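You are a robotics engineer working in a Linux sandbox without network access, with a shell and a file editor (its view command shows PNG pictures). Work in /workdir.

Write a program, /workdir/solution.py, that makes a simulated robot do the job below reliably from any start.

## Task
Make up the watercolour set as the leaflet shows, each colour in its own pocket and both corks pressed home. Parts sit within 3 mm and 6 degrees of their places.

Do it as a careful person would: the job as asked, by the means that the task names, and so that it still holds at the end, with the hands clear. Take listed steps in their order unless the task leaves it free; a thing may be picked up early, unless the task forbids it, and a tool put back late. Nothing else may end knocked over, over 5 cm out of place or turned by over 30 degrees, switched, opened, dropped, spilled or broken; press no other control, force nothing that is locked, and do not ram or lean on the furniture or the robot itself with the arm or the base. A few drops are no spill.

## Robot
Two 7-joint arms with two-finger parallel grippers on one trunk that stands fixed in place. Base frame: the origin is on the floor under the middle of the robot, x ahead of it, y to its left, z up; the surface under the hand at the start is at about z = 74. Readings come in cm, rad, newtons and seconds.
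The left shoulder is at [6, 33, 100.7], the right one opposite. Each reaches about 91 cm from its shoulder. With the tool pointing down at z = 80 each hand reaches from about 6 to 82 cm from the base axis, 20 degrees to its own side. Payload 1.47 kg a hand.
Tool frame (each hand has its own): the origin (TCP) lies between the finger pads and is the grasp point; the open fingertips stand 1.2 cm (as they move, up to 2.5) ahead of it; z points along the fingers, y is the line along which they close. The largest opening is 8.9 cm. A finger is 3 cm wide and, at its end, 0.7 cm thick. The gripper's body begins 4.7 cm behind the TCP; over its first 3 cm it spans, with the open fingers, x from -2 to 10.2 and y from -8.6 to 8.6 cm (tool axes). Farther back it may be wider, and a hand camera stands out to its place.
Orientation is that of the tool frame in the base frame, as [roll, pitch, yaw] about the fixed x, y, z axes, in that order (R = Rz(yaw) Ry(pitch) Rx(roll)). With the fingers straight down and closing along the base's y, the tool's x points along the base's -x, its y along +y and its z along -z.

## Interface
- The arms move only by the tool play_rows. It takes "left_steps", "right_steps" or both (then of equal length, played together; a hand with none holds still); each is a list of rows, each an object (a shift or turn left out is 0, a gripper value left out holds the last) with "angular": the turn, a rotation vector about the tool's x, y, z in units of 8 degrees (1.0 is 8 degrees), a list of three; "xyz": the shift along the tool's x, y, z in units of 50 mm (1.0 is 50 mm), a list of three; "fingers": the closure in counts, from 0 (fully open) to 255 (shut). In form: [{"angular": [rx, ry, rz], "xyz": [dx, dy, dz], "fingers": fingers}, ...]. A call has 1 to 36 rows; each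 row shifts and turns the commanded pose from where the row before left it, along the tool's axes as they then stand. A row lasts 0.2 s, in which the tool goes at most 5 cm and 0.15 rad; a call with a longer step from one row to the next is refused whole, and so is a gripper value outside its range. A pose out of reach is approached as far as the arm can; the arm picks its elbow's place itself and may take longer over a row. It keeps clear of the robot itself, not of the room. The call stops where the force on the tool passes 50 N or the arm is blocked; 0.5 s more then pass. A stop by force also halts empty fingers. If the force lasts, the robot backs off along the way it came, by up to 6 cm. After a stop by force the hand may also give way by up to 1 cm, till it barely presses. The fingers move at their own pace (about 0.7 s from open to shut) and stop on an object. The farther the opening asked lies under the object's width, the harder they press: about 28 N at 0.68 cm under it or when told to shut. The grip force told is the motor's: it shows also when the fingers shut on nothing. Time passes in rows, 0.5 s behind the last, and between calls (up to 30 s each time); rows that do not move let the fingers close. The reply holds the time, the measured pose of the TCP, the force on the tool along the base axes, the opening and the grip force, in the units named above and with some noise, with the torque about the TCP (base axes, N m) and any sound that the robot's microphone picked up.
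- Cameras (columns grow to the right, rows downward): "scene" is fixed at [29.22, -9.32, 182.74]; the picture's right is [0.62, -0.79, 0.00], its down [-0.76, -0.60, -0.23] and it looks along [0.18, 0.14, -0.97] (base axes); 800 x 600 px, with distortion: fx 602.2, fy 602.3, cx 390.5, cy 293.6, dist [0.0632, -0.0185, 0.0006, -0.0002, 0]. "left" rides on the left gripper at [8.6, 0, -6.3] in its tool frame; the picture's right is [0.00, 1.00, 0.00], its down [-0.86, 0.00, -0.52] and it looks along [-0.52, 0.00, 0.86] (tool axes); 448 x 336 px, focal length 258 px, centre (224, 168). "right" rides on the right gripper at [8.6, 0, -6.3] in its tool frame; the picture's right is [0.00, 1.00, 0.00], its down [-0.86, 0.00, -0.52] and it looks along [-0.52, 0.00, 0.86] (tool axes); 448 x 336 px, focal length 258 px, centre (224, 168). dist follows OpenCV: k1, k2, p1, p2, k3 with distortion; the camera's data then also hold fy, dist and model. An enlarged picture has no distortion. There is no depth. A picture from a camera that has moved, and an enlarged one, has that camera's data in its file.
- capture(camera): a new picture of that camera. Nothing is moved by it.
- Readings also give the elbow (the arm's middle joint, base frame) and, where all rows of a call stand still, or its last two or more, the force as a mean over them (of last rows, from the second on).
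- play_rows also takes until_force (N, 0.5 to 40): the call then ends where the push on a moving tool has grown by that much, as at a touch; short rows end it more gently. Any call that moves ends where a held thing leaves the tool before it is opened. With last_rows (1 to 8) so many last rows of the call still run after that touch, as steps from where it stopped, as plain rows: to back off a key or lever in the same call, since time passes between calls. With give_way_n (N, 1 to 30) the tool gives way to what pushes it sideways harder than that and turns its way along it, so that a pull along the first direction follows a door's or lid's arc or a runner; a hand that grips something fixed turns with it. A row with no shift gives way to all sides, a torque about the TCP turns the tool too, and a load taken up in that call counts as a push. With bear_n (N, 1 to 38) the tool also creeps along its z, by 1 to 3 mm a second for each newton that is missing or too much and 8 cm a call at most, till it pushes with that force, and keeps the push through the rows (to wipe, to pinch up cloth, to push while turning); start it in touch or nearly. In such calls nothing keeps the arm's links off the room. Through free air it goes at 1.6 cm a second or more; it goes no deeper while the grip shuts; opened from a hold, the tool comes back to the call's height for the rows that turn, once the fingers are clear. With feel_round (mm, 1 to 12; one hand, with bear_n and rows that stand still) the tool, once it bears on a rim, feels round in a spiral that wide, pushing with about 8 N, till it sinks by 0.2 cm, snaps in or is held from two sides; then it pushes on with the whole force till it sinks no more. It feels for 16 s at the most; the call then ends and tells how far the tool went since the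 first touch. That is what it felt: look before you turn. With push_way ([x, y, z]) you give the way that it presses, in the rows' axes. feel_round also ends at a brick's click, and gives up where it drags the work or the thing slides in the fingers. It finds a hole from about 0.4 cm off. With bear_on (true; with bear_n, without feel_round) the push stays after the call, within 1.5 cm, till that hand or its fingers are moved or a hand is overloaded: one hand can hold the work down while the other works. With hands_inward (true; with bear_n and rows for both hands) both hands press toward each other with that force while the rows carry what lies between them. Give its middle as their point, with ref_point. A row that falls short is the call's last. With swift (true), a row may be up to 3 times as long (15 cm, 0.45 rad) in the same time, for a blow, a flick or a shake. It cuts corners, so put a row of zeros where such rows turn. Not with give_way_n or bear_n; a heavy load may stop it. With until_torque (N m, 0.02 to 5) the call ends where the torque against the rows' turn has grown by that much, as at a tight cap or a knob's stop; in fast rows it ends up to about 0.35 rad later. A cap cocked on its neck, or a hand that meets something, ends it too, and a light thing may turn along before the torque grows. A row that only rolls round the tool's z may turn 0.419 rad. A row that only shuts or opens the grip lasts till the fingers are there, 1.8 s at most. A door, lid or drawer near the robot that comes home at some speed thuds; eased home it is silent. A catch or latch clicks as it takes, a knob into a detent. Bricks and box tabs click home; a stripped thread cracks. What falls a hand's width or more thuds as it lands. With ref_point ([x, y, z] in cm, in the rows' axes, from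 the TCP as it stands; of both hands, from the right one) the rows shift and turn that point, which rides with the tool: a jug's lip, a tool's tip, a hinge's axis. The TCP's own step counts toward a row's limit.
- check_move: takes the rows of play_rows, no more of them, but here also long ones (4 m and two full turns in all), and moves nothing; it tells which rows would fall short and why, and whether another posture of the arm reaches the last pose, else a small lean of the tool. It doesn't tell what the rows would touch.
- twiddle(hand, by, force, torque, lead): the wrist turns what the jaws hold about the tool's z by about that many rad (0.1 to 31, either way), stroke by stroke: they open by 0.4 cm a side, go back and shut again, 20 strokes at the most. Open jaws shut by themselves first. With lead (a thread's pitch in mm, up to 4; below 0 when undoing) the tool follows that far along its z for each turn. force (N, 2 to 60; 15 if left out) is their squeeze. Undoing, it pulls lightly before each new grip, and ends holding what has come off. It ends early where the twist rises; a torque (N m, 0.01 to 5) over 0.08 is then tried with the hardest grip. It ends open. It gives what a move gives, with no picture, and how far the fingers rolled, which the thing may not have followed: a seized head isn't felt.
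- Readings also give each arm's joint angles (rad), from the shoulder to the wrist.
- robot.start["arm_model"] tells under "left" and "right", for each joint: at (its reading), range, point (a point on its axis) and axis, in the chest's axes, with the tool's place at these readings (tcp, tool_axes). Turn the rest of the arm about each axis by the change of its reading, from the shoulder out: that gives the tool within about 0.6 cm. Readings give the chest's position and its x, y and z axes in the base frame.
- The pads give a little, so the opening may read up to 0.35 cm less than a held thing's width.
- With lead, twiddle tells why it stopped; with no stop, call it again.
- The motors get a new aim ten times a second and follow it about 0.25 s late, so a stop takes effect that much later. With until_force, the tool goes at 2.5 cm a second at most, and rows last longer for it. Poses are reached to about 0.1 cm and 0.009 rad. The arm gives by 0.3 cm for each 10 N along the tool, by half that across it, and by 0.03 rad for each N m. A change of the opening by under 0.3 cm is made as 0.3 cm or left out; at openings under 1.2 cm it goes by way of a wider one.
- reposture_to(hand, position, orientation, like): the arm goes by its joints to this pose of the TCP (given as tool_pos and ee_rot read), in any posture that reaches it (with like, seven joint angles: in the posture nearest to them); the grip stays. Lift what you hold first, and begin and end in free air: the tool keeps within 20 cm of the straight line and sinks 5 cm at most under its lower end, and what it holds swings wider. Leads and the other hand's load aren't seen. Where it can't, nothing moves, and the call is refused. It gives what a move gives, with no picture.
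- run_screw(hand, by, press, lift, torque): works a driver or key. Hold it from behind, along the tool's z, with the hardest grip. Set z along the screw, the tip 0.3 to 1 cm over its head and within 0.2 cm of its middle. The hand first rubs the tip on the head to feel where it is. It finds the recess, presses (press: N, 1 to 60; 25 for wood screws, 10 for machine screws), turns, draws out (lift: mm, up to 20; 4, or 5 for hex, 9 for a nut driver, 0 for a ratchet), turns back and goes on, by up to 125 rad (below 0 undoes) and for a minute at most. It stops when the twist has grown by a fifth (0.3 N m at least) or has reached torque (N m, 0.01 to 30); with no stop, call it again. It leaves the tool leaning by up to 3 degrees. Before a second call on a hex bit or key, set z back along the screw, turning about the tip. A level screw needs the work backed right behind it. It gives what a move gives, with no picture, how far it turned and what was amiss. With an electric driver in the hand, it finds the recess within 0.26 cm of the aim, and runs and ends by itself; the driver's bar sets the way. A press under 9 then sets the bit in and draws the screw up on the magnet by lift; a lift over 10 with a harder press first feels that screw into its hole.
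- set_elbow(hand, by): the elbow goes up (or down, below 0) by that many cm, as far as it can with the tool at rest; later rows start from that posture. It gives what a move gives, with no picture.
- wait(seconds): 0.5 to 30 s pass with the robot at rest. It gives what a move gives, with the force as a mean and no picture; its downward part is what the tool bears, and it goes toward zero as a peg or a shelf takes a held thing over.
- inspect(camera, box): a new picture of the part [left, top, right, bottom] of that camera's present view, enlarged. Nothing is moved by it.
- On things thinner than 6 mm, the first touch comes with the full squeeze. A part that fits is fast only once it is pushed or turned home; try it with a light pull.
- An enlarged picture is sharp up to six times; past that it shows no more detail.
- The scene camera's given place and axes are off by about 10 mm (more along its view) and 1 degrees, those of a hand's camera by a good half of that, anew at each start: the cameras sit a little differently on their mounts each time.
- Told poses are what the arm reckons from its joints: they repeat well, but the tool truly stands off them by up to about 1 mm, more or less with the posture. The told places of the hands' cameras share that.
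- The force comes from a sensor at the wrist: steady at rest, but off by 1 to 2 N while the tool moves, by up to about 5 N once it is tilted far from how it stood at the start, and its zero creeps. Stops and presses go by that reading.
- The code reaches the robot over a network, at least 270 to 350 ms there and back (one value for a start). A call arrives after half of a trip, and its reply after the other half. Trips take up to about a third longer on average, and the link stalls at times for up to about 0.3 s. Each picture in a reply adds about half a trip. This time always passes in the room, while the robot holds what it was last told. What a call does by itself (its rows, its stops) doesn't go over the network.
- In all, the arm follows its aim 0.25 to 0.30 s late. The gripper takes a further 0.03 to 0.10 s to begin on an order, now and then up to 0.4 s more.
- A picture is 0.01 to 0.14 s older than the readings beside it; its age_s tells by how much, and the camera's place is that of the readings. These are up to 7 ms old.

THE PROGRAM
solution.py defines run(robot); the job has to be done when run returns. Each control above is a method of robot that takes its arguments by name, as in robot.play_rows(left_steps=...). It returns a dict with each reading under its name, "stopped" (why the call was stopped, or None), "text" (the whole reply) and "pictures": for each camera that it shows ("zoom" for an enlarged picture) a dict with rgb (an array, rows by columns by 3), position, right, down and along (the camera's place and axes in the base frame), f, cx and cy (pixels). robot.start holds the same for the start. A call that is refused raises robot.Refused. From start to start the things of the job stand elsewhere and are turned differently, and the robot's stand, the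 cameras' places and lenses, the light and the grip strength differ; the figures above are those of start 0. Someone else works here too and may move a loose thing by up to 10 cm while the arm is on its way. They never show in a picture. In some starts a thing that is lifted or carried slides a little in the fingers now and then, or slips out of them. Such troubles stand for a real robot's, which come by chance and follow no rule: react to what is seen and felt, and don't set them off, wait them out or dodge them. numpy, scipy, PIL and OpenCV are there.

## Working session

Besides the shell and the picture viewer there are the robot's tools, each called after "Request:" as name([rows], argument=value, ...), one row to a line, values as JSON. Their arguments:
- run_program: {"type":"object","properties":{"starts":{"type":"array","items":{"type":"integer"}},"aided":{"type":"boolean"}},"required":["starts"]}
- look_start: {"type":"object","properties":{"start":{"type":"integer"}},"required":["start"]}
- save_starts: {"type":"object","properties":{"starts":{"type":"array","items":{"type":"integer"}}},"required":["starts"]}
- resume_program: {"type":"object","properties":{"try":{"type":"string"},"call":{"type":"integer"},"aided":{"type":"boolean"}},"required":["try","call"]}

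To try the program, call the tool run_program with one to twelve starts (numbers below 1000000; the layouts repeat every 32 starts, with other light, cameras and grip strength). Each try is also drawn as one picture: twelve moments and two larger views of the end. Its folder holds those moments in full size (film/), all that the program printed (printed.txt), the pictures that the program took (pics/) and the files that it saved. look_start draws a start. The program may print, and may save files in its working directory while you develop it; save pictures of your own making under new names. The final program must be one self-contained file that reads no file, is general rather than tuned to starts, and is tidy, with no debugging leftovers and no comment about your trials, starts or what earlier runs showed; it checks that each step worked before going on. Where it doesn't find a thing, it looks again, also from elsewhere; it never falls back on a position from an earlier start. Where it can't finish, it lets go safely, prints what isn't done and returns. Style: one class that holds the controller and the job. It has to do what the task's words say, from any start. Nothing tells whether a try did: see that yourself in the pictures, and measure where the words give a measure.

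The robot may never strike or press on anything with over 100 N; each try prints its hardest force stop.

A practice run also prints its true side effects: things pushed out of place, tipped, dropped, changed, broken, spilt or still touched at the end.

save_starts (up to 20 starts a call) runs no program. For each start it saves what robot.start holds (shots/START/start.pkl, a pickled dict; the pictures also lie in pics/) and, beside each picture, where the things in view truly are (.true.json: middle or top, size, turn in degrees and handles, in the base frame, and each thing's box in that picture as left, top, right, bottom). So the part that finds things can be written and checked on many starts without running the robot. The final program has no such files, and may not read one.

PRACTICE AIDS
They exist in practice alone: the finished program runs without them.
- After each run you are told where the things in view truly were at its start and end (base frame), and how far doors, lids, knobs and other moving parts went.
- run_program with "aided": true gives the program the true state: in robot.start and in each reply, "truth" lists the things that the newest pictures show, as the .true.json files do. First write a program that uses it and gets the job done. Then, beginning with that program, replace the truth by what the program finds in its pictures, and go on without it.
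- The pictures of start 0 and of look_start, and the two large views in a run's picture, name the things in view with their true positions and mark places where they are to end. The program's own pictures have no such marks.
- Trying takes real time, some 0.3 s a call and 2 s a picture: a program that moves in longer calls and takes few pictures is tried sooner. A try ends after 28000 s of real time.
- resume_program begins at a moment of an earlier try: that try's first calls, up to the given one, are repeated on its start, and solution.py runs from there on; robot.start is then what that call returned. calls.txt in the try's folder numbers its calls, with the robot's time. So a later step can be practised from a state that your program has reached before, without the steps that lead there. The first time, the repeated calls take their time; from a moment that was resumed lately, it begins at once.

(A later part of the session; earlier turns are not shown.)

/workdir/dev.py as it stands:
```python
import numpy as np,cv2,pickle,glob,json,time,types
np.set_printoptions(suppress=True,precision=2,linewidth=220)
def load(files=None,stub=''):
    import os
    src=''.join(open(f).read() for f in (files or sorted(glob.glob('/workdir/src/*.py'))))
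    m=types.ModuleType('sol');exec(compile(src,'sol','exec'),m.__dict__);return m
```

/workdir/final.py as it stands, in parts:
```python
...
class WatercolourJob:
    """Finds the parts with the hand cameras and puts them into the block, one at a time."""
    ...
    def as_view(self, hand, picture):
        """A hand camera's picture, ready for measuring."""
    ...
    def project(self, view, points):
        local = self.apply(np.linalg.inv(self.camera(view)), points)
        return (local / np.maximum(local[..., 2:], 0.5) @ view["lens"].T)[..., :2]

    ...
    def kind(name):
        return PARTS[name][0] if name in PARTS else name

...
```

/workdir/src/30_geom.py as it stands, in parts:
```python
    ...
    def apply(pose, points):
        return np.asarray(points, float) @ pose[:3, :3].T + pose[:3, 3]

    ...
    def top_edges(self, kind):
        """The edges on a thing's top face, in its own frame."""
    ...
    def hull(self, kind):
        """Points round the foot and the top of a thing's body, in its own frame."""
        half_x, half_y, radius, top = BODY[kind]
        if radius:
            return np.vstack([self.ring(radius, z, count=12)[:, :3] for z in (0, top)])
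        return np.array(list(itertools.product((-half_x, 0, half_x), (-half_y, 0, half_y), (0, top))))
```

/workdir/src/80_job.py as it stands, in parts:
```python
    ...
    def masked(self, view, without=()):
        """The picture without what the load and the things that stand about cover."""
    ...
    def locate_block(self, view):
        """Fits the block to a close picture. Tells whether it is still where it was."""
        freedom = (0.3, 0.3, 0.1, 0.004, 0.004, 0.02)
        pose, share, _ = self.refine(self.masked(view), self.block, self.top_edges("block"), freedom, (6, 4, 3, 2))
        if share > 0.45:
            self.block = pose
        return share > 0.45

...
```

```bash
cd /workdir; cut -c1-330 runs/009_start0/out.txt
```

```text
[2 7s] get_ready left (-1.84 0.47 1.82 1.75 -0.46 1.52 0.03)
[4 14s] get_ready right (-1.83 0.47 1.82 1.75 -0.46 1.52 0.04)
[34 87s]   get_ready right (-1.84 0.48 1.82 1.75 -0.46 1.52 0.04)
[44 105s] cpu 25.82
[44 105s] block <50.59 -6.48 74.00 y99.7 t0.0> T[50.7, -6.5, 76.1] y100.0 t0 z[74.0, 78.2]
[44 105s] leaflet <78.00 6.75 74.00 y-7.4 t0.0> T[87.6, 4.9, 87.3] y-98.0 t0 z[74.0, 100.5]
[44 105s] left [-0.47  0.39 -0.95] [ 0.18 -0.94  0.94] [159.62 137.1  107.32]
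[44 105s] right [ 0.02 -0.48 -0.99] [-0.17  1.68 -0.04] [149.85 122.94  91.49]
[44 105s] yellow pan <68.92 8.63 74.00 y84.7 t0.0> T[69.2, 8.4, 74.9] y-95.0 t0 z[74.0, 75.8]
[44 105s] orange pan <68.50 20.61 74.00 y86.8 t0.0> T[68.7, 20.5, 74.9] y-88.0 t0 z[74.0, 75.8]
[44 105s] red pan <48.27 22.89 74.00 y-4.8 t0.0> T[48.4, 22.7, 74.9] y-2.0 t0 z[74.0, 75.8]
[44 105s] pink pan <54.92 38.43 74.00 y127.6 t0.0> T[54.9, 38.1, 74.9] y128.0 t0 z[74.0, 75.8]
[44 105s] purple pan <37.37 21.51 74.00 y138.5 t0.0> T[37.3, 21.3, 74.9] y136.0 t0 z[74.0, 75.8]
[44 105s] blue pan <35.56 0.21 74.00 y96.1 t0.0> T[35.7, 0.2, 74.9] y96.0 t0 z[74.0, 75.8]
[44 105s] green pan <56.78 15.51 74.00 y106.1 t0.0> T[57.2, 15.5, 74.9] y107.0 t0 z[74.0, 75.8]
[44 105s] black pan <63.57 34.42 74.00 y79.7 t0.0> T[63.6, 34.4, 74.9] y-101.0 t0 z[74.0, 75.8]
[44 105s] teal jar <63.84 1.11 74.00 y24.4 t0.0> T[64.0, 1.1, 76.0] y179.0 t0 z[74.0, 78.0]
[44 105s] grey jar <40.20 -31.20 74.00 y17.0 t0.0> T[40.2, -31.2, 76.0] y-14.0 t0 z[74.0, 78.0]
[44 105s] first cork <68.57 -9.79 74.00 y4.9 t0.0> T[68.6, -9.8, 75.0] y78.0 t0 z[74.0, 76.1] | T[36.6, -9.6, 75.0] y64.0 t0 z[74.0, 76.1]
[44 105s] second cork <36.66 -9.58 74.00 y25.8 t0.0> T[68.6, -9.8, 75.0] y78.0 t0 z[74.0, 76.1] | T[36.6, -9.6, 75.0] y64.0 t0 z[74.0, 76.1]
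[44 105s] dish <42.18 -45.93 74.00 y-7.5 t0.0> T[42.2, -46.0, 74.9] y98.0 t0 z[74.0, 75.9]
[44 105s] brush None T[56.0, -30.9, 80.9] y-73.0 t0 z[74.6, 87.2]
[44 105s] holder <56.03 -30.60 74.00 y16.2 t0.0> T[56.0, -30.9, 75.5] y-73.0 t0 z[74.0, 77.0]
[44 105s] survey
[44 105s] plan yellow pan {cost:0.35 hand:left grasp:{turn:1.57 tilt:0.00 height:0.95 ahead:0.00 width:2.60} play:1.40 heading:-0.09 put_heading:0.17 goal:None}
[46 116s]   observe (yellow pan <69.05 8.49 74.00 y80.7 t0.0> T[69.2, 8.4, 74.9] y-95.0 t0 z[74.0, 75.8])
[50 124s] pick yellow pan True 2.61 (yellow pan <0.00 0.00 3.44 y-90.0 t0.0>)
[52 128s]   locate_load None [-0.01  0.01  3.64] (0.00 -1.00 -0.01) <49.09 -18.54 78.94 y99.6 t1.0> T[49.3, -18.4, 80.0] y-80.0 t0 z[79.1, 81.0]
[53 128s]   locate_block True <50.65 -6.50 73.90 y99.9 t0.2> T[50.7, -6.5, 76.1] y100.0 t0 z[74.0, 78.2]
[53 128s]   locate_seat [ 49.29 -18.52  75.67] [-11.6   3.4   1.8]
[55 133s]   insert yellow pan 0 0.01
[58 136s] insert yellow pan True T[49.4, -18.4, 76.7] y-80.0 t0 z[75.8, 77.6]
[58 136s] plan orange pan {cost:0.71 hand:left grasp:{turn:0.00 tilt:0.00 height:0.95 ahead:0.00 width:3.60} play:1.40 heading:-1.63 put_heading:-1.40 goal:None}
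[60 141s]   observe (orange pan <68.60 20.50 74.00 y91.6 t0.0> T[68.7, 20.5, 74.9] y-88.0 t0 z[74.0, 75.8])
[64 149s] pick orange pan True 3.60 (orange pan <-0.00 0.00 3.38 y180.0 t0.0>)
[66 153s]   locate_load None [ 0.01 -0.    3.34] (-1.00 -0.00 0.00) <48.60 -14.56 78.99 y99.3 t0.2> T[48.7, -14.5, 79.9] y-81.0 t0 z[79.0, 80.9]
[67 153s]   locate_block True <50.60 -6.42 73.87 y99.7 t0.1> T[50.7, -6.5, 76.1] y100.0 t0 z[74.0, 78.2]
[67 153s]   locate_seat [ 48.53 -14.48  75.69] [-7.6  3.4  1.8]
[69 158s]   insert orange pan 0 0.09
[72 161s] insert orange pan True T[48.6, -14.5, 76.7] y-80.0 t0 z[75.8, 77.6]
[72 161s] plan red pan {cost:0.11 hand:left grasp:{turn:0.00 tilt:0.00 height:0.95 ahead:0.00 width:3.60} play:1.40 heading:-0.08 put_heading:-1.40 goal:None}
[74 166s]   observe (red pan <48.36 22.70 74.00 y-1.8 t0.0> T[48.4, 22.7, 74.9] y-2.0 t0 z[74.0, 75.8])
[78 174s] pick red pan True 3.60 (red pan <0.00 0.00 3.38 y-0.0 t0.0>)
[80 178s]   locate_load None [-0.01 -0.    3.38] (1.00 0.00 -0.00) <47.90 -10.47 79.06 y-80.3 t0.3> T[47.9, -10.4, 79.9] y-80.0 t0 z[78.9, 80.8]
[81 178s]   locate_block True <50.60 -6.51 73.92 y99.7 t0.1> T[50.7, -6.5, 76.1] y100.0 t0 z[74.0, 78.2]
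[81 178s]   locate_seat [ 47.86 -10.62  75.73] [-3.6  3.4  1.8]
[83 183s]   insert red pan 0 0.08
[86 186s] insert red pan True T[47.9, -10.5, 76.7] y-80.0 t0 z[75.8, 77.6]
[86 186s] plan pink pan {cost:0.44 hand:left grasp:{turn:0.00 tilt:0.00 height:0.95 ahead:0.00 width:3.60} play:1.40 heading:-0.91 put_heading:-1.40 goal:None}
[88 191s]   observe (pink pan <54.83 38.11 74.00 y127.3 t0.0> T[54.9, 38.1, 74.9] y128.0 t0 z[74.0, 75.8])
[92 199s] pick pink pan True 3.60 (pink pan <0.00 0.00 3.38 y-180.0 t0.0>)
[94 204s]   locate_load None [ 0.01 -0.    3.33] (-1.00 -0.00 0.01) <47.17 -6.66 79.15 y99.5 t0.2> T[47.2, -6.7, 79.9] y99.0 t0 z[79.0, 80.9]
[95 204s]   locate_block True <50.62 -6.50 73.93 y99.7 t0.0> T[50.7, -6.5, 76.1] y100.0 t0 z[74.0, 78.2]
[95 204s]   locate_seat [47.2  -6.68 75.73] [0.4 3.4 1.8]
[97 209s]   insert pink pan 0 0.21
[100 212s] insert pink pan True T[47.3, -6.7, 76.7] y99.0 t0 z[75.8, 77.6]
[100 212s] plan purple pan {cost:0.29 hand:left grasp:{turn:0.00 tilt:0.10 height:0.95 ahead:0.21 width:3.60} play:1.40 heading:-0.72 put_heading:-1.40 goal:None}
[102 216s]   observe (purple pan <37.26 21.33 74.00 y136.6 t0.0> T[37.3, 21.3, 74.9] y136.0 t0 z[74.0, 75.8])
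[106 224s] pick purple pan True 3.60 (purple pan <-0.32 0.00 3.50 y180.0 t6.0>)
[108 228s]   locate_load None [-0.24  0.    3.47] (-0.99 -0.00 0.11) <55.88 -17.49 78.99 y99.6 t0.5> T[55.9, -17.5, 80.0] y99.0 t0 z[79.1, 80.9]
[109 228s]   locate_block True <50.59 -6.44 73.88 y99.7 t0.3> T[50.7, -6.5, 76.1] y100.0 t0 z[74.0, 78.2]
[109 228s]   locate_seat [ 55.9  -17.29  75.71] [-11.6  -3.4   1.8]
[111 234s]   insert purple pan 0 0.03
[114 237s] insert purple pan True T[56.0, -17.3, 76.7] y100.0 t0 z[75.8, 77.6]
[114 237s] plan blue pan {cost:0.24 hand:left grasp:{turn:0.00 tilt:0.00 height:0.95 ahead:0.00 width:3.60} play:1.40 heading:-1.46 put_heading:-1.40 goal:None}
[116 240s]   observe (blue pan <35.53 0.19 74.00 y96.0 t0.0> T[35.7, 0.2, 74.9] y96.0 t0 z[74.0, 75.8])
[120 248s] pick blue pan True 3.60 (blue pan <0.00 0.00 3.38 y180.0 t0.0>)
[122 251s]   locate_load None [0.07 0.   3.42] (-1.00 -0.00 0.00) <55.11 -13.36 78.97 y99.7 t0.4> T[55.1, -13.3, 79.9] y100.0 t0 z[79.0, 80.8]
[123 251s]   locate_block True <50.58 -6.43 73.87 y99.8 t0.4> T[50.7, -6.5, 76.1] y100.0 t0 z[74.0, 78.2]
[123 251s]   locate_seat [ 55.23 -13.34  75.68] [-7.6 -3.4  1.8]
[125 256s]   insert blue pan 0 0.84
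[127 258s]   locate_load None [0.07 0.   3.42] (-1.00 -0.00 0.00) <55.14 -13.37 78.96 y99.6 t0.1> T[55.2, -13.3, 79.9] y100.0 t0 z[78.9, 80.8]
[128 258s]   locate_block True <50.58 -6.44 73.89 y99.7 t0.4> T[50.7, -6.5, 76.1] y100.0 t0 z[74.0, 78.2]
[128 258s]   locate_seat [ 55.23 -13.34  75.69] [-7.6 -3.4  1.8]
[130 262s]   insert blue pan 1 0.77
[132 264s]   locate_load None [0.07 0.   3.42] (-1.00 -0.00 0.00) <55.10 -13.45 78.99 y99.9 t0.1> T[55.1, -13.4, 79.9] y100.0 t0 z[79.0, 80.8]
[133 264s]   locate_block True <50.59 -6.44 73.86 y99.7 t0.5> T[50.7, -6.5, 76.1] y100.0 t0 z[74.0, 78.2]
[133 264s]   locate_seat [ 55.24 -13.35  75.66] [-7.6 -3.4  1.8]
[135 268s]   insert blue pan 2 0.75
[137 270s]   locate_load None [0.07 0.   3.41] (-1.00 -0.00 0.00) <55.03 -13.40 79.06 y99.9 t0.1> T[55.1, -13.4, 79.9] y100.0 t0 z[79.0, 80.9]
[138 270s]   locate_block True <50.57 -6.43 73.86 y99.7 t0.6> T[50.7, -6.5, 76.1] y100.0 t0 z[74.0, 78.2]
[138 270s]   locate_seat [ 55.22 -13.34  75.65] [-7.6 -3.4  1.8]
[140 274s]   insert blue pan 3 0.85
[142 277s] insert blue pan False T[55.3, -13.4, 76.7] y100.0 t0 z[75.8, 77.6]
[142 277s] plan green pan {cost:0.42 hand:left grasp:{turn:0.00 tilt:0.00 height:0.95 ahead:0.00 width:3.60} play:1.40 heading:-1.29 put_heading:-1.40 goal:None}
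[144 281s]   observe (green pan <57.11 15.47 74.00 y106.7 t0.0> T[57.2, 15.5, 74.9] y107.0 t0 z[74.0, 75.8])
[148 289s] pick green pan True 3.60 (green pan <-0.00 0.00 3.38 y-180.0 t0.0>)
[150 292s]   locate_load None [0.05 0.   3.39] (-1.00 -0.00 0.00) <54.44 -9.50 78.95 y99.4 t0.1> T[54.4, -9.4, 79.8] y99.0 t0 z[78.9, 80.7]
[151 292s]   locate_block True <50.56 -6.40 73.87 y99.7 t0.7> T[50.7, -6.5, 76.1] y100.0 t0 z[74.0, 78.2]
[151 292s]   locate_seat [54.53 -9.36 75.65] [-3.6 -3.4  1.8]
[153 297s]   insert green pan 0 0.81
[155 298s]   locate_load None [0.04 0.   3.39] (-1.00 -0.00 0.00) <54.37 -9.37 78.99 y99.9 t0.1> T[54.4, -9.3, 79.9] y100.0 t0 z[78.9, 80.8]
[156 298s]   locate_block True <50.56 -6.43 73.86 y99.7 t0.7> T[50.7, -6.5, 76.1] y100.0 t0 z[74.0, 78.2]
[156 298s]   locate_seat [54.54 -9.4  75.63] [-3.6 -3.4  1.8]
[158 302s]   insert green pan 1 0.85
[160 304s]   locate_load None [0.04 0.   3.39] (-1.00 -0.00 0.00) <54.42 -9.49 78.91 y99.9 t0.1> T[54.4, -9.4, 79.8] y100.0 t0 z[78.9, 80.7]
[161 304s]   locate_block True <50.58 -6.40 73.88 y99.7 t0.8> T[50.7, -6.5, 76.1] y100.0 t0 z[74.0, 78.2]
[161 304s]   locate_seat [54.56 -9.37 75.64] [-3.6 -3.4  1.8]
[163 308s]   insert green pan 2 0.71
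[165 310s]   locate_load None [0.04 0.   3.39] (-1.00 -0.00 0.00) <54.41 -9.32 79.02 y99.6 t0.1> T[54.4, -9.2, 79.9] y100.0 t0 z[79.0, 80.8]
[166 310s]   locate_block True <50.55 -6.39 73.86 y99.7 t0.8> T[50.7, -6.4, 76.1] y100.0 t0 z[74.0, 78.2]
[166 310s]   locate_seat [54.53 -9.36 75.62] [-3.6 -3.4  1.8]
[168 314s]   insert green pan 3 0.90
[170 317s] insert green pan False T[54.7, -9.4, 76.7] y100.0 t0 z[75.8, 77.6]
[170 317s] plan black pan {cost:0.72 hand:left grasp:{turn:0.00 tilt:0.00 height:0.95 ahead:0.00 width:3.60} play:1.40 heading:1.39 put_heading:-1.40 goal:None}
[172 324s]   observe (black pan <63.55 34.47 74.00 y79.1 t0.0> T[63.6, 34.4, 74.9] y-101.0 t0 z[74.0, 75.8])
[176 332s] pick black pan True 3.60 (black pan <0.00 0.00 3.38 y0.0 t0.0>)
[178 338s]   locate_load None [ 0.2  -0.    3.03] (1.00 0.00 0.04) <53.79 -5.51 79.25 y-80.6 t2.6> T[53.7, -5.0, 79.8] y99.0 t0 z[78.9, 80.7]
[179 338s]   locate_block True <50.56 -6.43 73.89 y99.6 t0.8> T[50.7, -6.4, 76.1] y100.0 t0 z[74.0, 78.2]
[179 338s]   locate_seat [53.87 -5.47 75.64] [ 0.4 -3.4  1.8]
[181 342s]   insert black pan 0 1.43
[183 343s]   locate_load None [ 0.11 -0.    3.11] (1.00 0.00 0.03) <53.92 -5.37 78.80 y-80.6 t1.0> T[53.9, -5.0, 79.4] y99.0 t3 z[78.4, 80.4]
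[184 343s]   locate_block True <50.55 -6.40 73.88 y99.6 t0.9> T[50.7, -6.4, 76.1] y100.0 t0 z[74.0, 78.2]
[184 343s]   locate_seat [53.87 -5.43 75.63] [ 0.4 -3.4  1.8]
[186 348s]   insert black pan 1 1.32
[188 349s]   locate_load None [-0.08 -0.    3.28] (1.00 0.00 -0.01) <53.82 -5.21 78.68 y-80.5 t2.3> T[53.8, -5.0, 79.5] y99.0 t2 z[78.5, 80.4]
[189 349s]   locate_block True <50.57 -6.44 73.90 y99.5 t0.9> T[50.7, -6.4, 76.1] y100.0 t0 z[74.0, 78.2]
[189 349s]   locate_seat [53.89 -5.48 75.64] [ 0.4 -3.4  1.8]
[191 353s]   insert black pan 2 1.04
[193 354s]   locate_load None [-0.08 -0.    3.29] (1.00 0.00 -0.01) <53.87 -5.45 78.92 y-80.2 t0.1> T[53.9, -5.3, 79.7] y100.0 t1 z[78.8, 80.7]
[194 354s]   locate_block True <50.56 -6.40 73.89 y99.6 t0.9> T[50.7, -6.4, 76.1] y100.0 t0 z[74.0, 78.2]
[194 354s]   locate_seat [53.87 -5.44 75.63] [ 0.4 -3.4  1.8]
[196 359s]   insert black pan 3 0.74
[198 362s] insert black pan False T[53.9, -5.4, 76.7] y100.0 t0 z[75.8, 77.6]
[198 362s] plan teal jar {cost:0.02 hand:left grasp:{turn:None tilt:0.00 height:1.60 ahead:0.00 width:3.80} play:1.40 heading:-0.50 put_heading:-0.97 goal:None}
[200 366s]   observe (teal jar <63.96 1.03 74.00 y7.7 t0.0> T[64.0, 1.1, 76.0] y179.0 t0 z[74.0, 78.0])
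[204 373s] pick teal jar True 3.80 (teal jar <0.00 0.00 4.01 y-0.0 t0.0>)
[206 376s]   locate_load None [-0.    0.01  3.88] (1.00 0.00 0.04) <46.09 -1.22 79.34 y-55.9 t2.4> T[46.2, -1.2, 81.0] y152.0 t0 z[79.0, 83.1]
[207 376s]   locate_block True <50.56 -6.50 73.93 y99.8 t0.8> T[50.7, -6.4, 76.1] y100.0 t0 z[74.0, 78.2]
[207 376s]   locate_seat [46.09 -1.6  75.79] [5.6 3.6 1.8]
[209 381s]   insert teal jar 0 0.39
[211 383s]   locate_load None [-0.    0.01  3.88] (1.00 0.00 0.04) <46.07 -1.48 79.11 y-55.9 t0.1> T[46.1, -1.4, 80.8] y152.0 t3 z[78.7, 82.9]
[212 383s]   locate_block True <50.56 -6.50 73.93 y99.7 t0.9> T[50.7, -6.4, 76.1] y100.0 t0 z[74.0, 78.2]
[212 383s]   locate_seat [46.09 -1.58 75.8 ] [5.6 3.6 1.8]
[214 387s]   insert teal jar 1 0.39
[216 389s]   locate_load None [-0.06  0.    3.76] (1.00 -0.00 0.07) <46.04 -1.47 79.28 y-55.9 t1.5> T[46.1, -1.5, 80.8] y152.0 t3 z[78.7, 83.0]
[217 389s]   locate_block True <50.56 -6.47 73.93 y99.8 t0.9> T[50.7, -6.4, 76.1] y100.0 t0 z[74.0, 78.2]
[217 389s]   locate_seat [46.09 -1.56 75.79] [5.6 3.6 1.8]
[219 394s]   insert teal jar 2 0.57
[221 395s]   locate_load None [-0.05  0.01  3.74] (1.00 -0.00 0.08) <46.06 -1.57 79.11 y-55.9 t0.3> T[46.1, -1.5, 80.6] y152.0 t4 z[78.5, 82.8]
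[222 395s]   locate_block True <50.58 -6.49 73.94 y99.8 t0.9> T[50.7, -6.4, 76.1] y100.0 t0 z[74.0, 78.2]
[222 395s]   locate_seat [46.11 -1.57 75.79] [5.6 3.6 1.8]
[224 399s]   insert teal jar 3 1.00
[226 402s] insert teal jar False T[46.2, -1.6, 77.8] y151.0 t0 z[75.8, 79.8]
[226 402s] plan grey jar {cost:0.53 hand:left grasp:{turn:None tilt:0.21 height:1.60 ahead:0.00 width:3.80} play:1.40 heading:-1.08 put_heading:-0.63 goal:None}
[228 406s]   observe (grey jar <40.05 -31.23 74.00 y5.7 t0.0> T[40.2, -31.2, 76.0] y-14.0 t0 z[74.0, 78.0])
[232 414s] pick grey jar True 3.73 (grey jar <-0.40 0.00 4.28 y0.0 t12.0>)
[234 418s]   locate_load None [-0.23  0.01  4.24] (0.98 0.00 0.20) <45.20 4.26 79.13 y-36.5 t0.2> T[45.2, 4.4, 80.9] y11.0 t0 z[78.9, 83.0]
[235 418s]   locate_block True <50.57 -6.48 73.95 y100.0 t0.8> T[50.7, -6.4, 76.1] y100.0 t0 z[74.0, 78.2]
[235 418s]   locate_seat [45.05  4.32 75.82] [11.6  3.6  1.8]
[237 422s]   insert grey jar 0 0.20
[240 426s] insert grey jar True T[45.1, 4.4, 77.8] y11.0 t0 z[75.8, 79.8]
[240 426s] plan first cork {cost:0.72 hand:right grasp:{turn:None tilt:0.00 height:1.10 ahead:0.00 width:3.24} play:1.40 heading:0.62 put_heading:0.66 goal:None}
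[243 436s]   observe (first cork <68.57 -9.77 74.00 y-13.4 t0.0> T[68.6, -9.8, 75.0] y78.0 t0 z[74.0, 76.1] | T[36.6, -9.6, 75.0] y64.0 t0 z[74.0, 76.1])
[247 444s] pick first cork True 3.17 (first cork <0.00 0.00 3.55 y0.0 t0.0>)
[249 448s]   locate_load None [-0.12  0.    3.72] (1.00 0.00 -0.00) <45.94 -1.65 82.16 y38.1 t0.1> T[46.0, -1.5, 83.4] y82.0 t1 z[82.3, 84.5] | T[36.6, -9.6, 75.0] y64.0 t0 z[74.0, 76.1]
[250 448s]   locate_block True <50.70 -6.42 73.89 y99.8 t0.9> T[50.7, -6.4, 76.1] y100.0 t0 z[74.0, 78.2]
[250 448s]   locate_seat [46.27 -1.51 78.85] [5.6 3.6 4.9]
[252 452s]   insert first cork 0 0.04
[253 455s]   BEAR t: 454.9
[253 455s]   pressed first cork -0.25
[256 459s] insert first cork True T[46.2, -1.5, 80.1] y84.0 t0 z[79.0, 81.1] | T[36.6, -9.6, 75.0] y64.0 t0 z[74.0, 76.1]
[256 459s] plan second cork {cost:0.10 hand:right grasp:{turn:None tilt:0.00 height:1.10 ahead:0.00 width:3.24} play:1.40 heading:0.13 put_heading:1.02 goal:None}
[258 462s]   observe (second cork <36.70 -9.58 74.00 y-9.1 t0.0> T[46.2, -1.5, 80.1] y84.0 t0 z[79.0, 81.1] | T[36.6, -9.6, 75.0] y64.0 t0 z[74.0, 76.1])
[262 470s] pick second cork True 3.20 (second cork <0.00 0.00 3.55 y0.0 t0.0>)
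[264 473s]   locate_load None [-0.37 -0.01  3.95] (1.00 0.00 -0.04) <45.06 4.17 81.90 y58.8 t2.2> T[46.2, -1.5, 80.1] y84.0 t0 z[79.0, 81.1] | T[45.2, 4.4, 83.3] y116.0 t0 z[82.2, 84.3]
[265 473s]   locate_block True <50.71 -6.42 73.91 y99.7 t0.9> T[50.7, -6.4, 76.1] y100.0 t0 z[74.0, 78.2]
[265 473s]   locate_seat [45.19  4.34 78.87] [11.54  3.71  4.9 ]
[267 477s]   insert second cork 0 0.65
[268 480s]   BEAR t: 479.5
[268 480s]   pressed second cork -0.37
[271 483s] insert second cork True T[46.2, -1.5, 80.1] y84.0 t0 z[79.0, 81.1] | T[45.2, 4.4, 80.1] y115.0 t0 z[79.0, 81.1]
[271 483s] plan dish {cost:0.10 hand:right grasp:{turn:None tilt:0.00 height:0.95 ahead:0.00 width:5.20} play:1.40 heading:-0.34 put_heading:0.88 goal:None}
[273 488s]   observe (dish <42.14 -45.97 74.00 y1.5 t0.0> T[42.2, -46.0, 74.9] y98.0 t0 z[74.0, 75.9])
[277 496s] pick dish True 5.15 (dish <0.00 0.00 3.18 y-0.0 t0.0>)
[279 501s]   locate_load None [0.06 0.02 3.  ] (1.00 0.00 -0.00) <53.25 0.58 79.11 y50.5 t0.3> T[53.1, 0.5, 79.8] y168.0 t0 z[78.9, 80.8]
[280 501s]   locate_block True <50.69 -6.45 73.97 y99.7 t0.5> T[50.7, -6.4, 76.1] y100.0 t0 z[74.0, 78.2]
[280 501s]   locate_seat [53.17  0.47 75.75] [ 6.4 -3.6  1.8]
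[282 506s]   insert dish 0 0.35
[284 507s]   locate_load None [0.03 0.03 3.03] (1.00 -0.00 -0.01) <53.02 0.40 79.03 y50.5 t0.4> T[52.9, 0.3, 79.9] y168.0 t0 z[78.9, 80.8]
[285 507s]   locate_block True <50.70 -6.42 73.99 y99.7 t0.3> T[50.7, -6.4, 76.1] y100.0 t0 z[74.0, 78.2]
[285 507s]   locate_seat [53.18  0.49 75.78] [ 6.4 -3.6  1.8]
[287 512s]   insert dish 1 0.77
[289 514s]   locate_load None [0.05 0.03 3.01] (1.00 -0.00 -0.02) <53.09 0.46 79.09 y50.4 t0.6> T[53.0, 0.4, 79.9] y168.0 t0 z[78.9, 80.9]
[290 514s]   locate_block True <50.72 -6.44 73.99 y99.7 t0.2> T[50.7, -6.4, 76.1] y100.0 t0 z[74.0, 78.2]
[290 514s]   locate_seat [53.19  0.47 75.81] [ 6.4 -3.6  1.8]
[292 518s]   insert dish 2 0.61
[294 520s]   locate_load None [0.1  0.03 2.98] (1.00 -0.00 -0.01) <53.14 0.41 79.18 y50.4 t0.6> T[53.0, 0.3, 80.0] y168.0 t1 z[78.9, 81.0]
[295 520s]   locate_block True <50.71 -6.45 74.00 y99.7 t0.2> T[50.7, -6.4, 76.1] y100.0 t0 z[74.0, 78.2]
[295 520s]   locate_seat [53.18  0.46 75.82] [ 6.4 -3.6  1.8]
[297 524s]   insert dish 3 0.75
[299 527s] insert dish False T[53.0, 0.3, 77.2] y168.0 t12 z[75.6, 78.9]
[299 527s] plan brush {cost:0.00 hand:right grasp:{turn:None tilt:0.00 height:6.40 ahead:0.00 width:1.20} play:1.40 heading:0.05 put_heading:0.71 goal:None}
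[301 530s]   observe (holder <56.06 -30.86 74.00 y17.2 t0.0> T[56.0, -30.9, 75.5] y-73.0 t0 z[74.0, 77.0])
[305 539s] pick brush True 1.19 (brush <-0.00 0.00 8.89 y-0.0 t0.0>)
[307 543s]   locate_load None [-0.    0.    8.89] (1.00 -0.00 0.00) <52.15 6.37 80.73 y40.6 t0.2> T[52.1, 6.3, 87.0] y-35.0 t0 z[80.7, 93.3]
[308 543s]   locate_block True <50.71 -6.41 73.94 y99.8 t0.2> T[50.7, -6.4, 76.1] y100.0 t0 z[74.0, 78.2]
[308 543s]   locate_seat [52.16  6.48 74.98] [12.46 -3.62  1.  ]
[310 549s]   insert brush 0 0.86
[312 551s]   locate_load None [-0.    0.    8.89] (1.00 -0.00 0.00) <52.05 6.46 80.67 y40.6 t0.2> T[52.0, 6.4, 86.9] y-35.0 t0 z[80.6, 93.2]
[313 551s]   locate_block True <50.68 -6.37 73.92 y99.8 t0.2> T[50.7, -6.4, 76.1] y100.0 t0 z[74.0, 78.2]
[313 551s]   locate_seat [52.11  6.53 74.97] [12.47 -3.62  1.  ]
[315 558s]   insert brush 1 0.88
[317 559s]   locate_load None [-0.    0.    8.89] (1.00 -0.00 0.00) <52.02 6.60 80.63 y40.6 t0.2> T[52.0, 6.5, 86.9] y-35.0 t0 z[80.6, 93.2]
[318 559s]   locate_block True <50.66 -6.38 73.93 y99.9 t0.2> T[50.7, -6.4, 76.1] y100.0 t0 z[74.0, 78.2]
[318 559s]   locate_seat [52.1   6.5  74.98] [12.45 -3.62  1.  ]
[320 566s]   insert brush 2 0.87
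[322 568s]   locate_load None [-0.    0.    8.89] (1.00 -0.00 0.00) <52.00 6.53 80.68 y40.6 t0.2> T[52.0, 6.5, 86.9] y-36.0 t0 z[80.6, 93.2]
[323 568s]   locate_block True <50.65 -6.38 73.94 y99.9 t0.2> T[50.7, -6.4, 76.1] y100.0 t0 z[74.0, 78.2]
[323 568s]   locate_seat [52.07  6.51 74.99] [12.46 -3.62  1.  ]
[325 574s]   insert brush 3 0.87
[327 578s] insert brush False T[52.0, 6.5, 82.1] y-36.0 t0 z[75.8, 88.4]
[330 587s] get_ready right (-1.83 0.47 1.81 1.75 -0.46 1.52 0.04)
[330 587s] cpu 34.32
```

View /workdir/runs/009_start0/film.png

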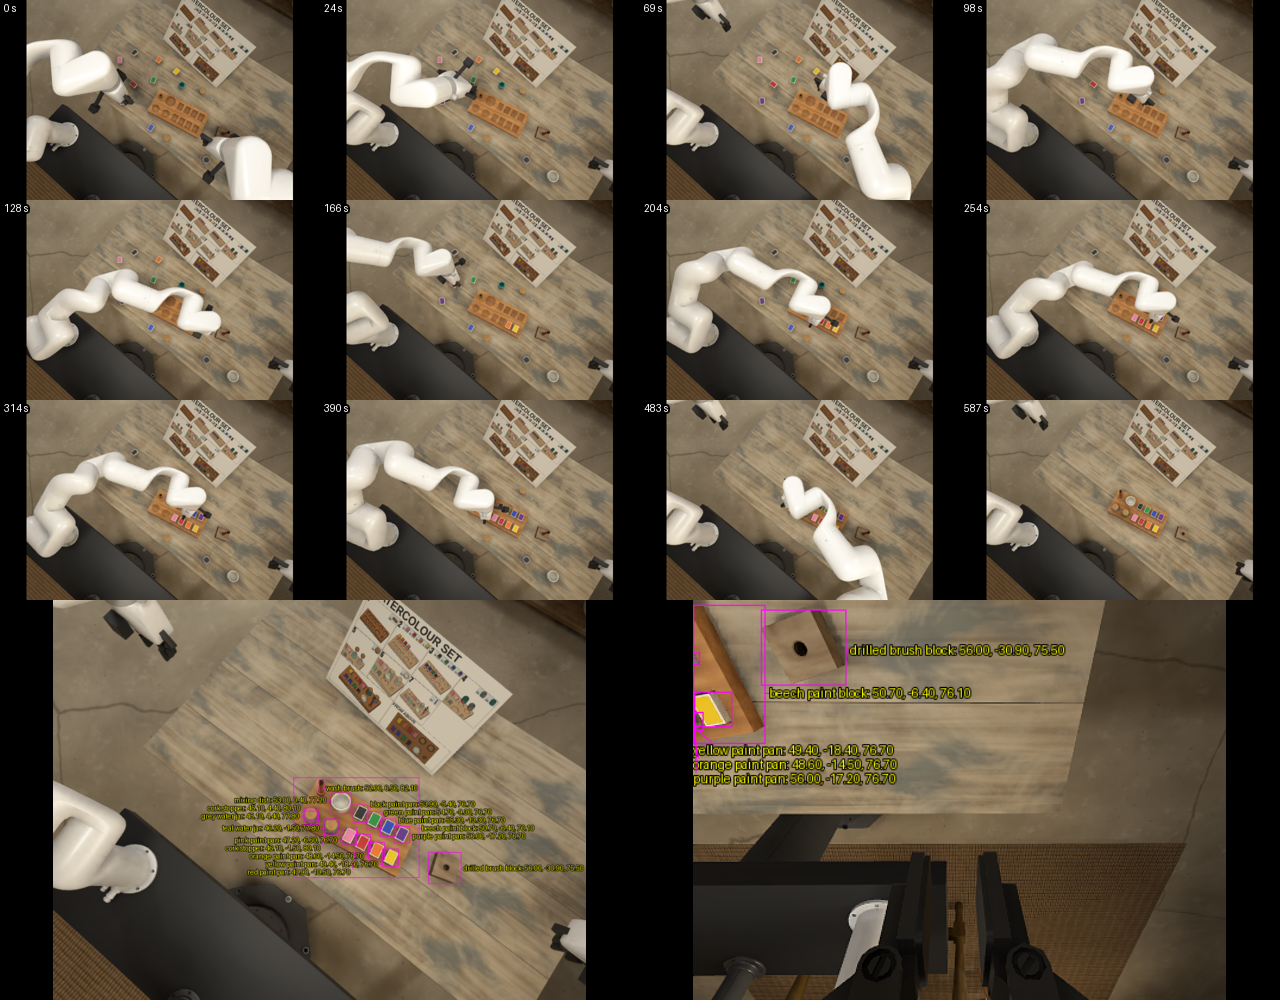

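```bash
cd /workdir; cat >> dev.py <<'E'
class Log:
    def __init__(s,d,m=None):
        s.L=pickle.load(open(f'/workdir/runs/{d}/log.pkl','rb'));s.m=m or load();s.start=s.L[0]['reply']
    def pics(s,control=None): return [e['n'] for e in s.L[1:] if e['control'] in ((control,) if control else ('capture','inspect'))]
    def at(s,n):
        "job state and view of call n"
        J=s.m.WatercolourJob(types.SimpleNamespace(start=s.start));e=s.L[n]
        for x in s.L[1:n]: J.readings.update(x['reply'])
        vars(J).update(pickle.loads(pickle.dumps(e['state'])))
        p=dict(list(e['reply']['pictures'].values())[0]);p['rgb']=cv2.imdecode(p['rgb'],1)
        v=J.as_view(e['args']['camera'],p);v['rgb']=p['rgb'];v['truth']=e['reply'].get('truth') or []
        return J,v
def truth_of(v,key,near=None):
    ts=[t for t in v['truth'] if key in t['name']]
    if near is not None: ts.sort(key=lambda t:np.linalg.norm(np.array(t['centre'][:2])-near[:2]))
    return ts[0] if ts else None
def draw(J,v,pts=(),z=2,mask=False):
    im=v['rgb'].copy()
    if mask: im[v['free']==0]//=2
    im=cv2.resize(im,None,fx=z,fy=z,interpolation=cv2.INTER_CUBIC)
    for P,c in pts:
        for p in (J.project(v,P) if P.shape[-1]==3 else P): cv2.circle(im,tuple(int(round(x*16)) for x in np.clip((p+.5)*z-.5,-999,9999)),14,c,-1,cv2.LINE_AA,4)
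    return im
def sheet(ims,cols,name='/tmp/s.png'):
    ims=list(ims)+[np.zeros_like(ims[0])]*(-len(ims)%cols)
    cv2.imwrite(name,np.vstack([np.hstack(ims[i:i+cols]) for i in range(0,len(ims),cols)])[...,::-1])
E
cat > t7.py <<'E'
from dev import *
G=Log('009_start0');ims=[]
for n in (52,66,108,122,178,206,234,249,264,279,307,209+2):
    J,v=G.at(n);k=J.kind(J.held[0])
    pts=J.apply(v['tool']@J.held[1],J.top_edges(k)[:,:3] if k!='brush' else J.hull(k))
    ims.append(draw(J,v,[(pts,(0,255,0))],1))
sheet(ims,4)
ims=[]
for n in (123,151,280,308):
    J,v=G.at(n);J.locate_block(v);w=J.masked(v)
    ims.append(draw(J,w,[(J.apply(J.block,J.top_edges('block')[:,:3]),(0,255,0))],2,True))
sheet(ims,2,'/tmp/s2.png')
E
python3 t7.py
```

```text
(no output)
```

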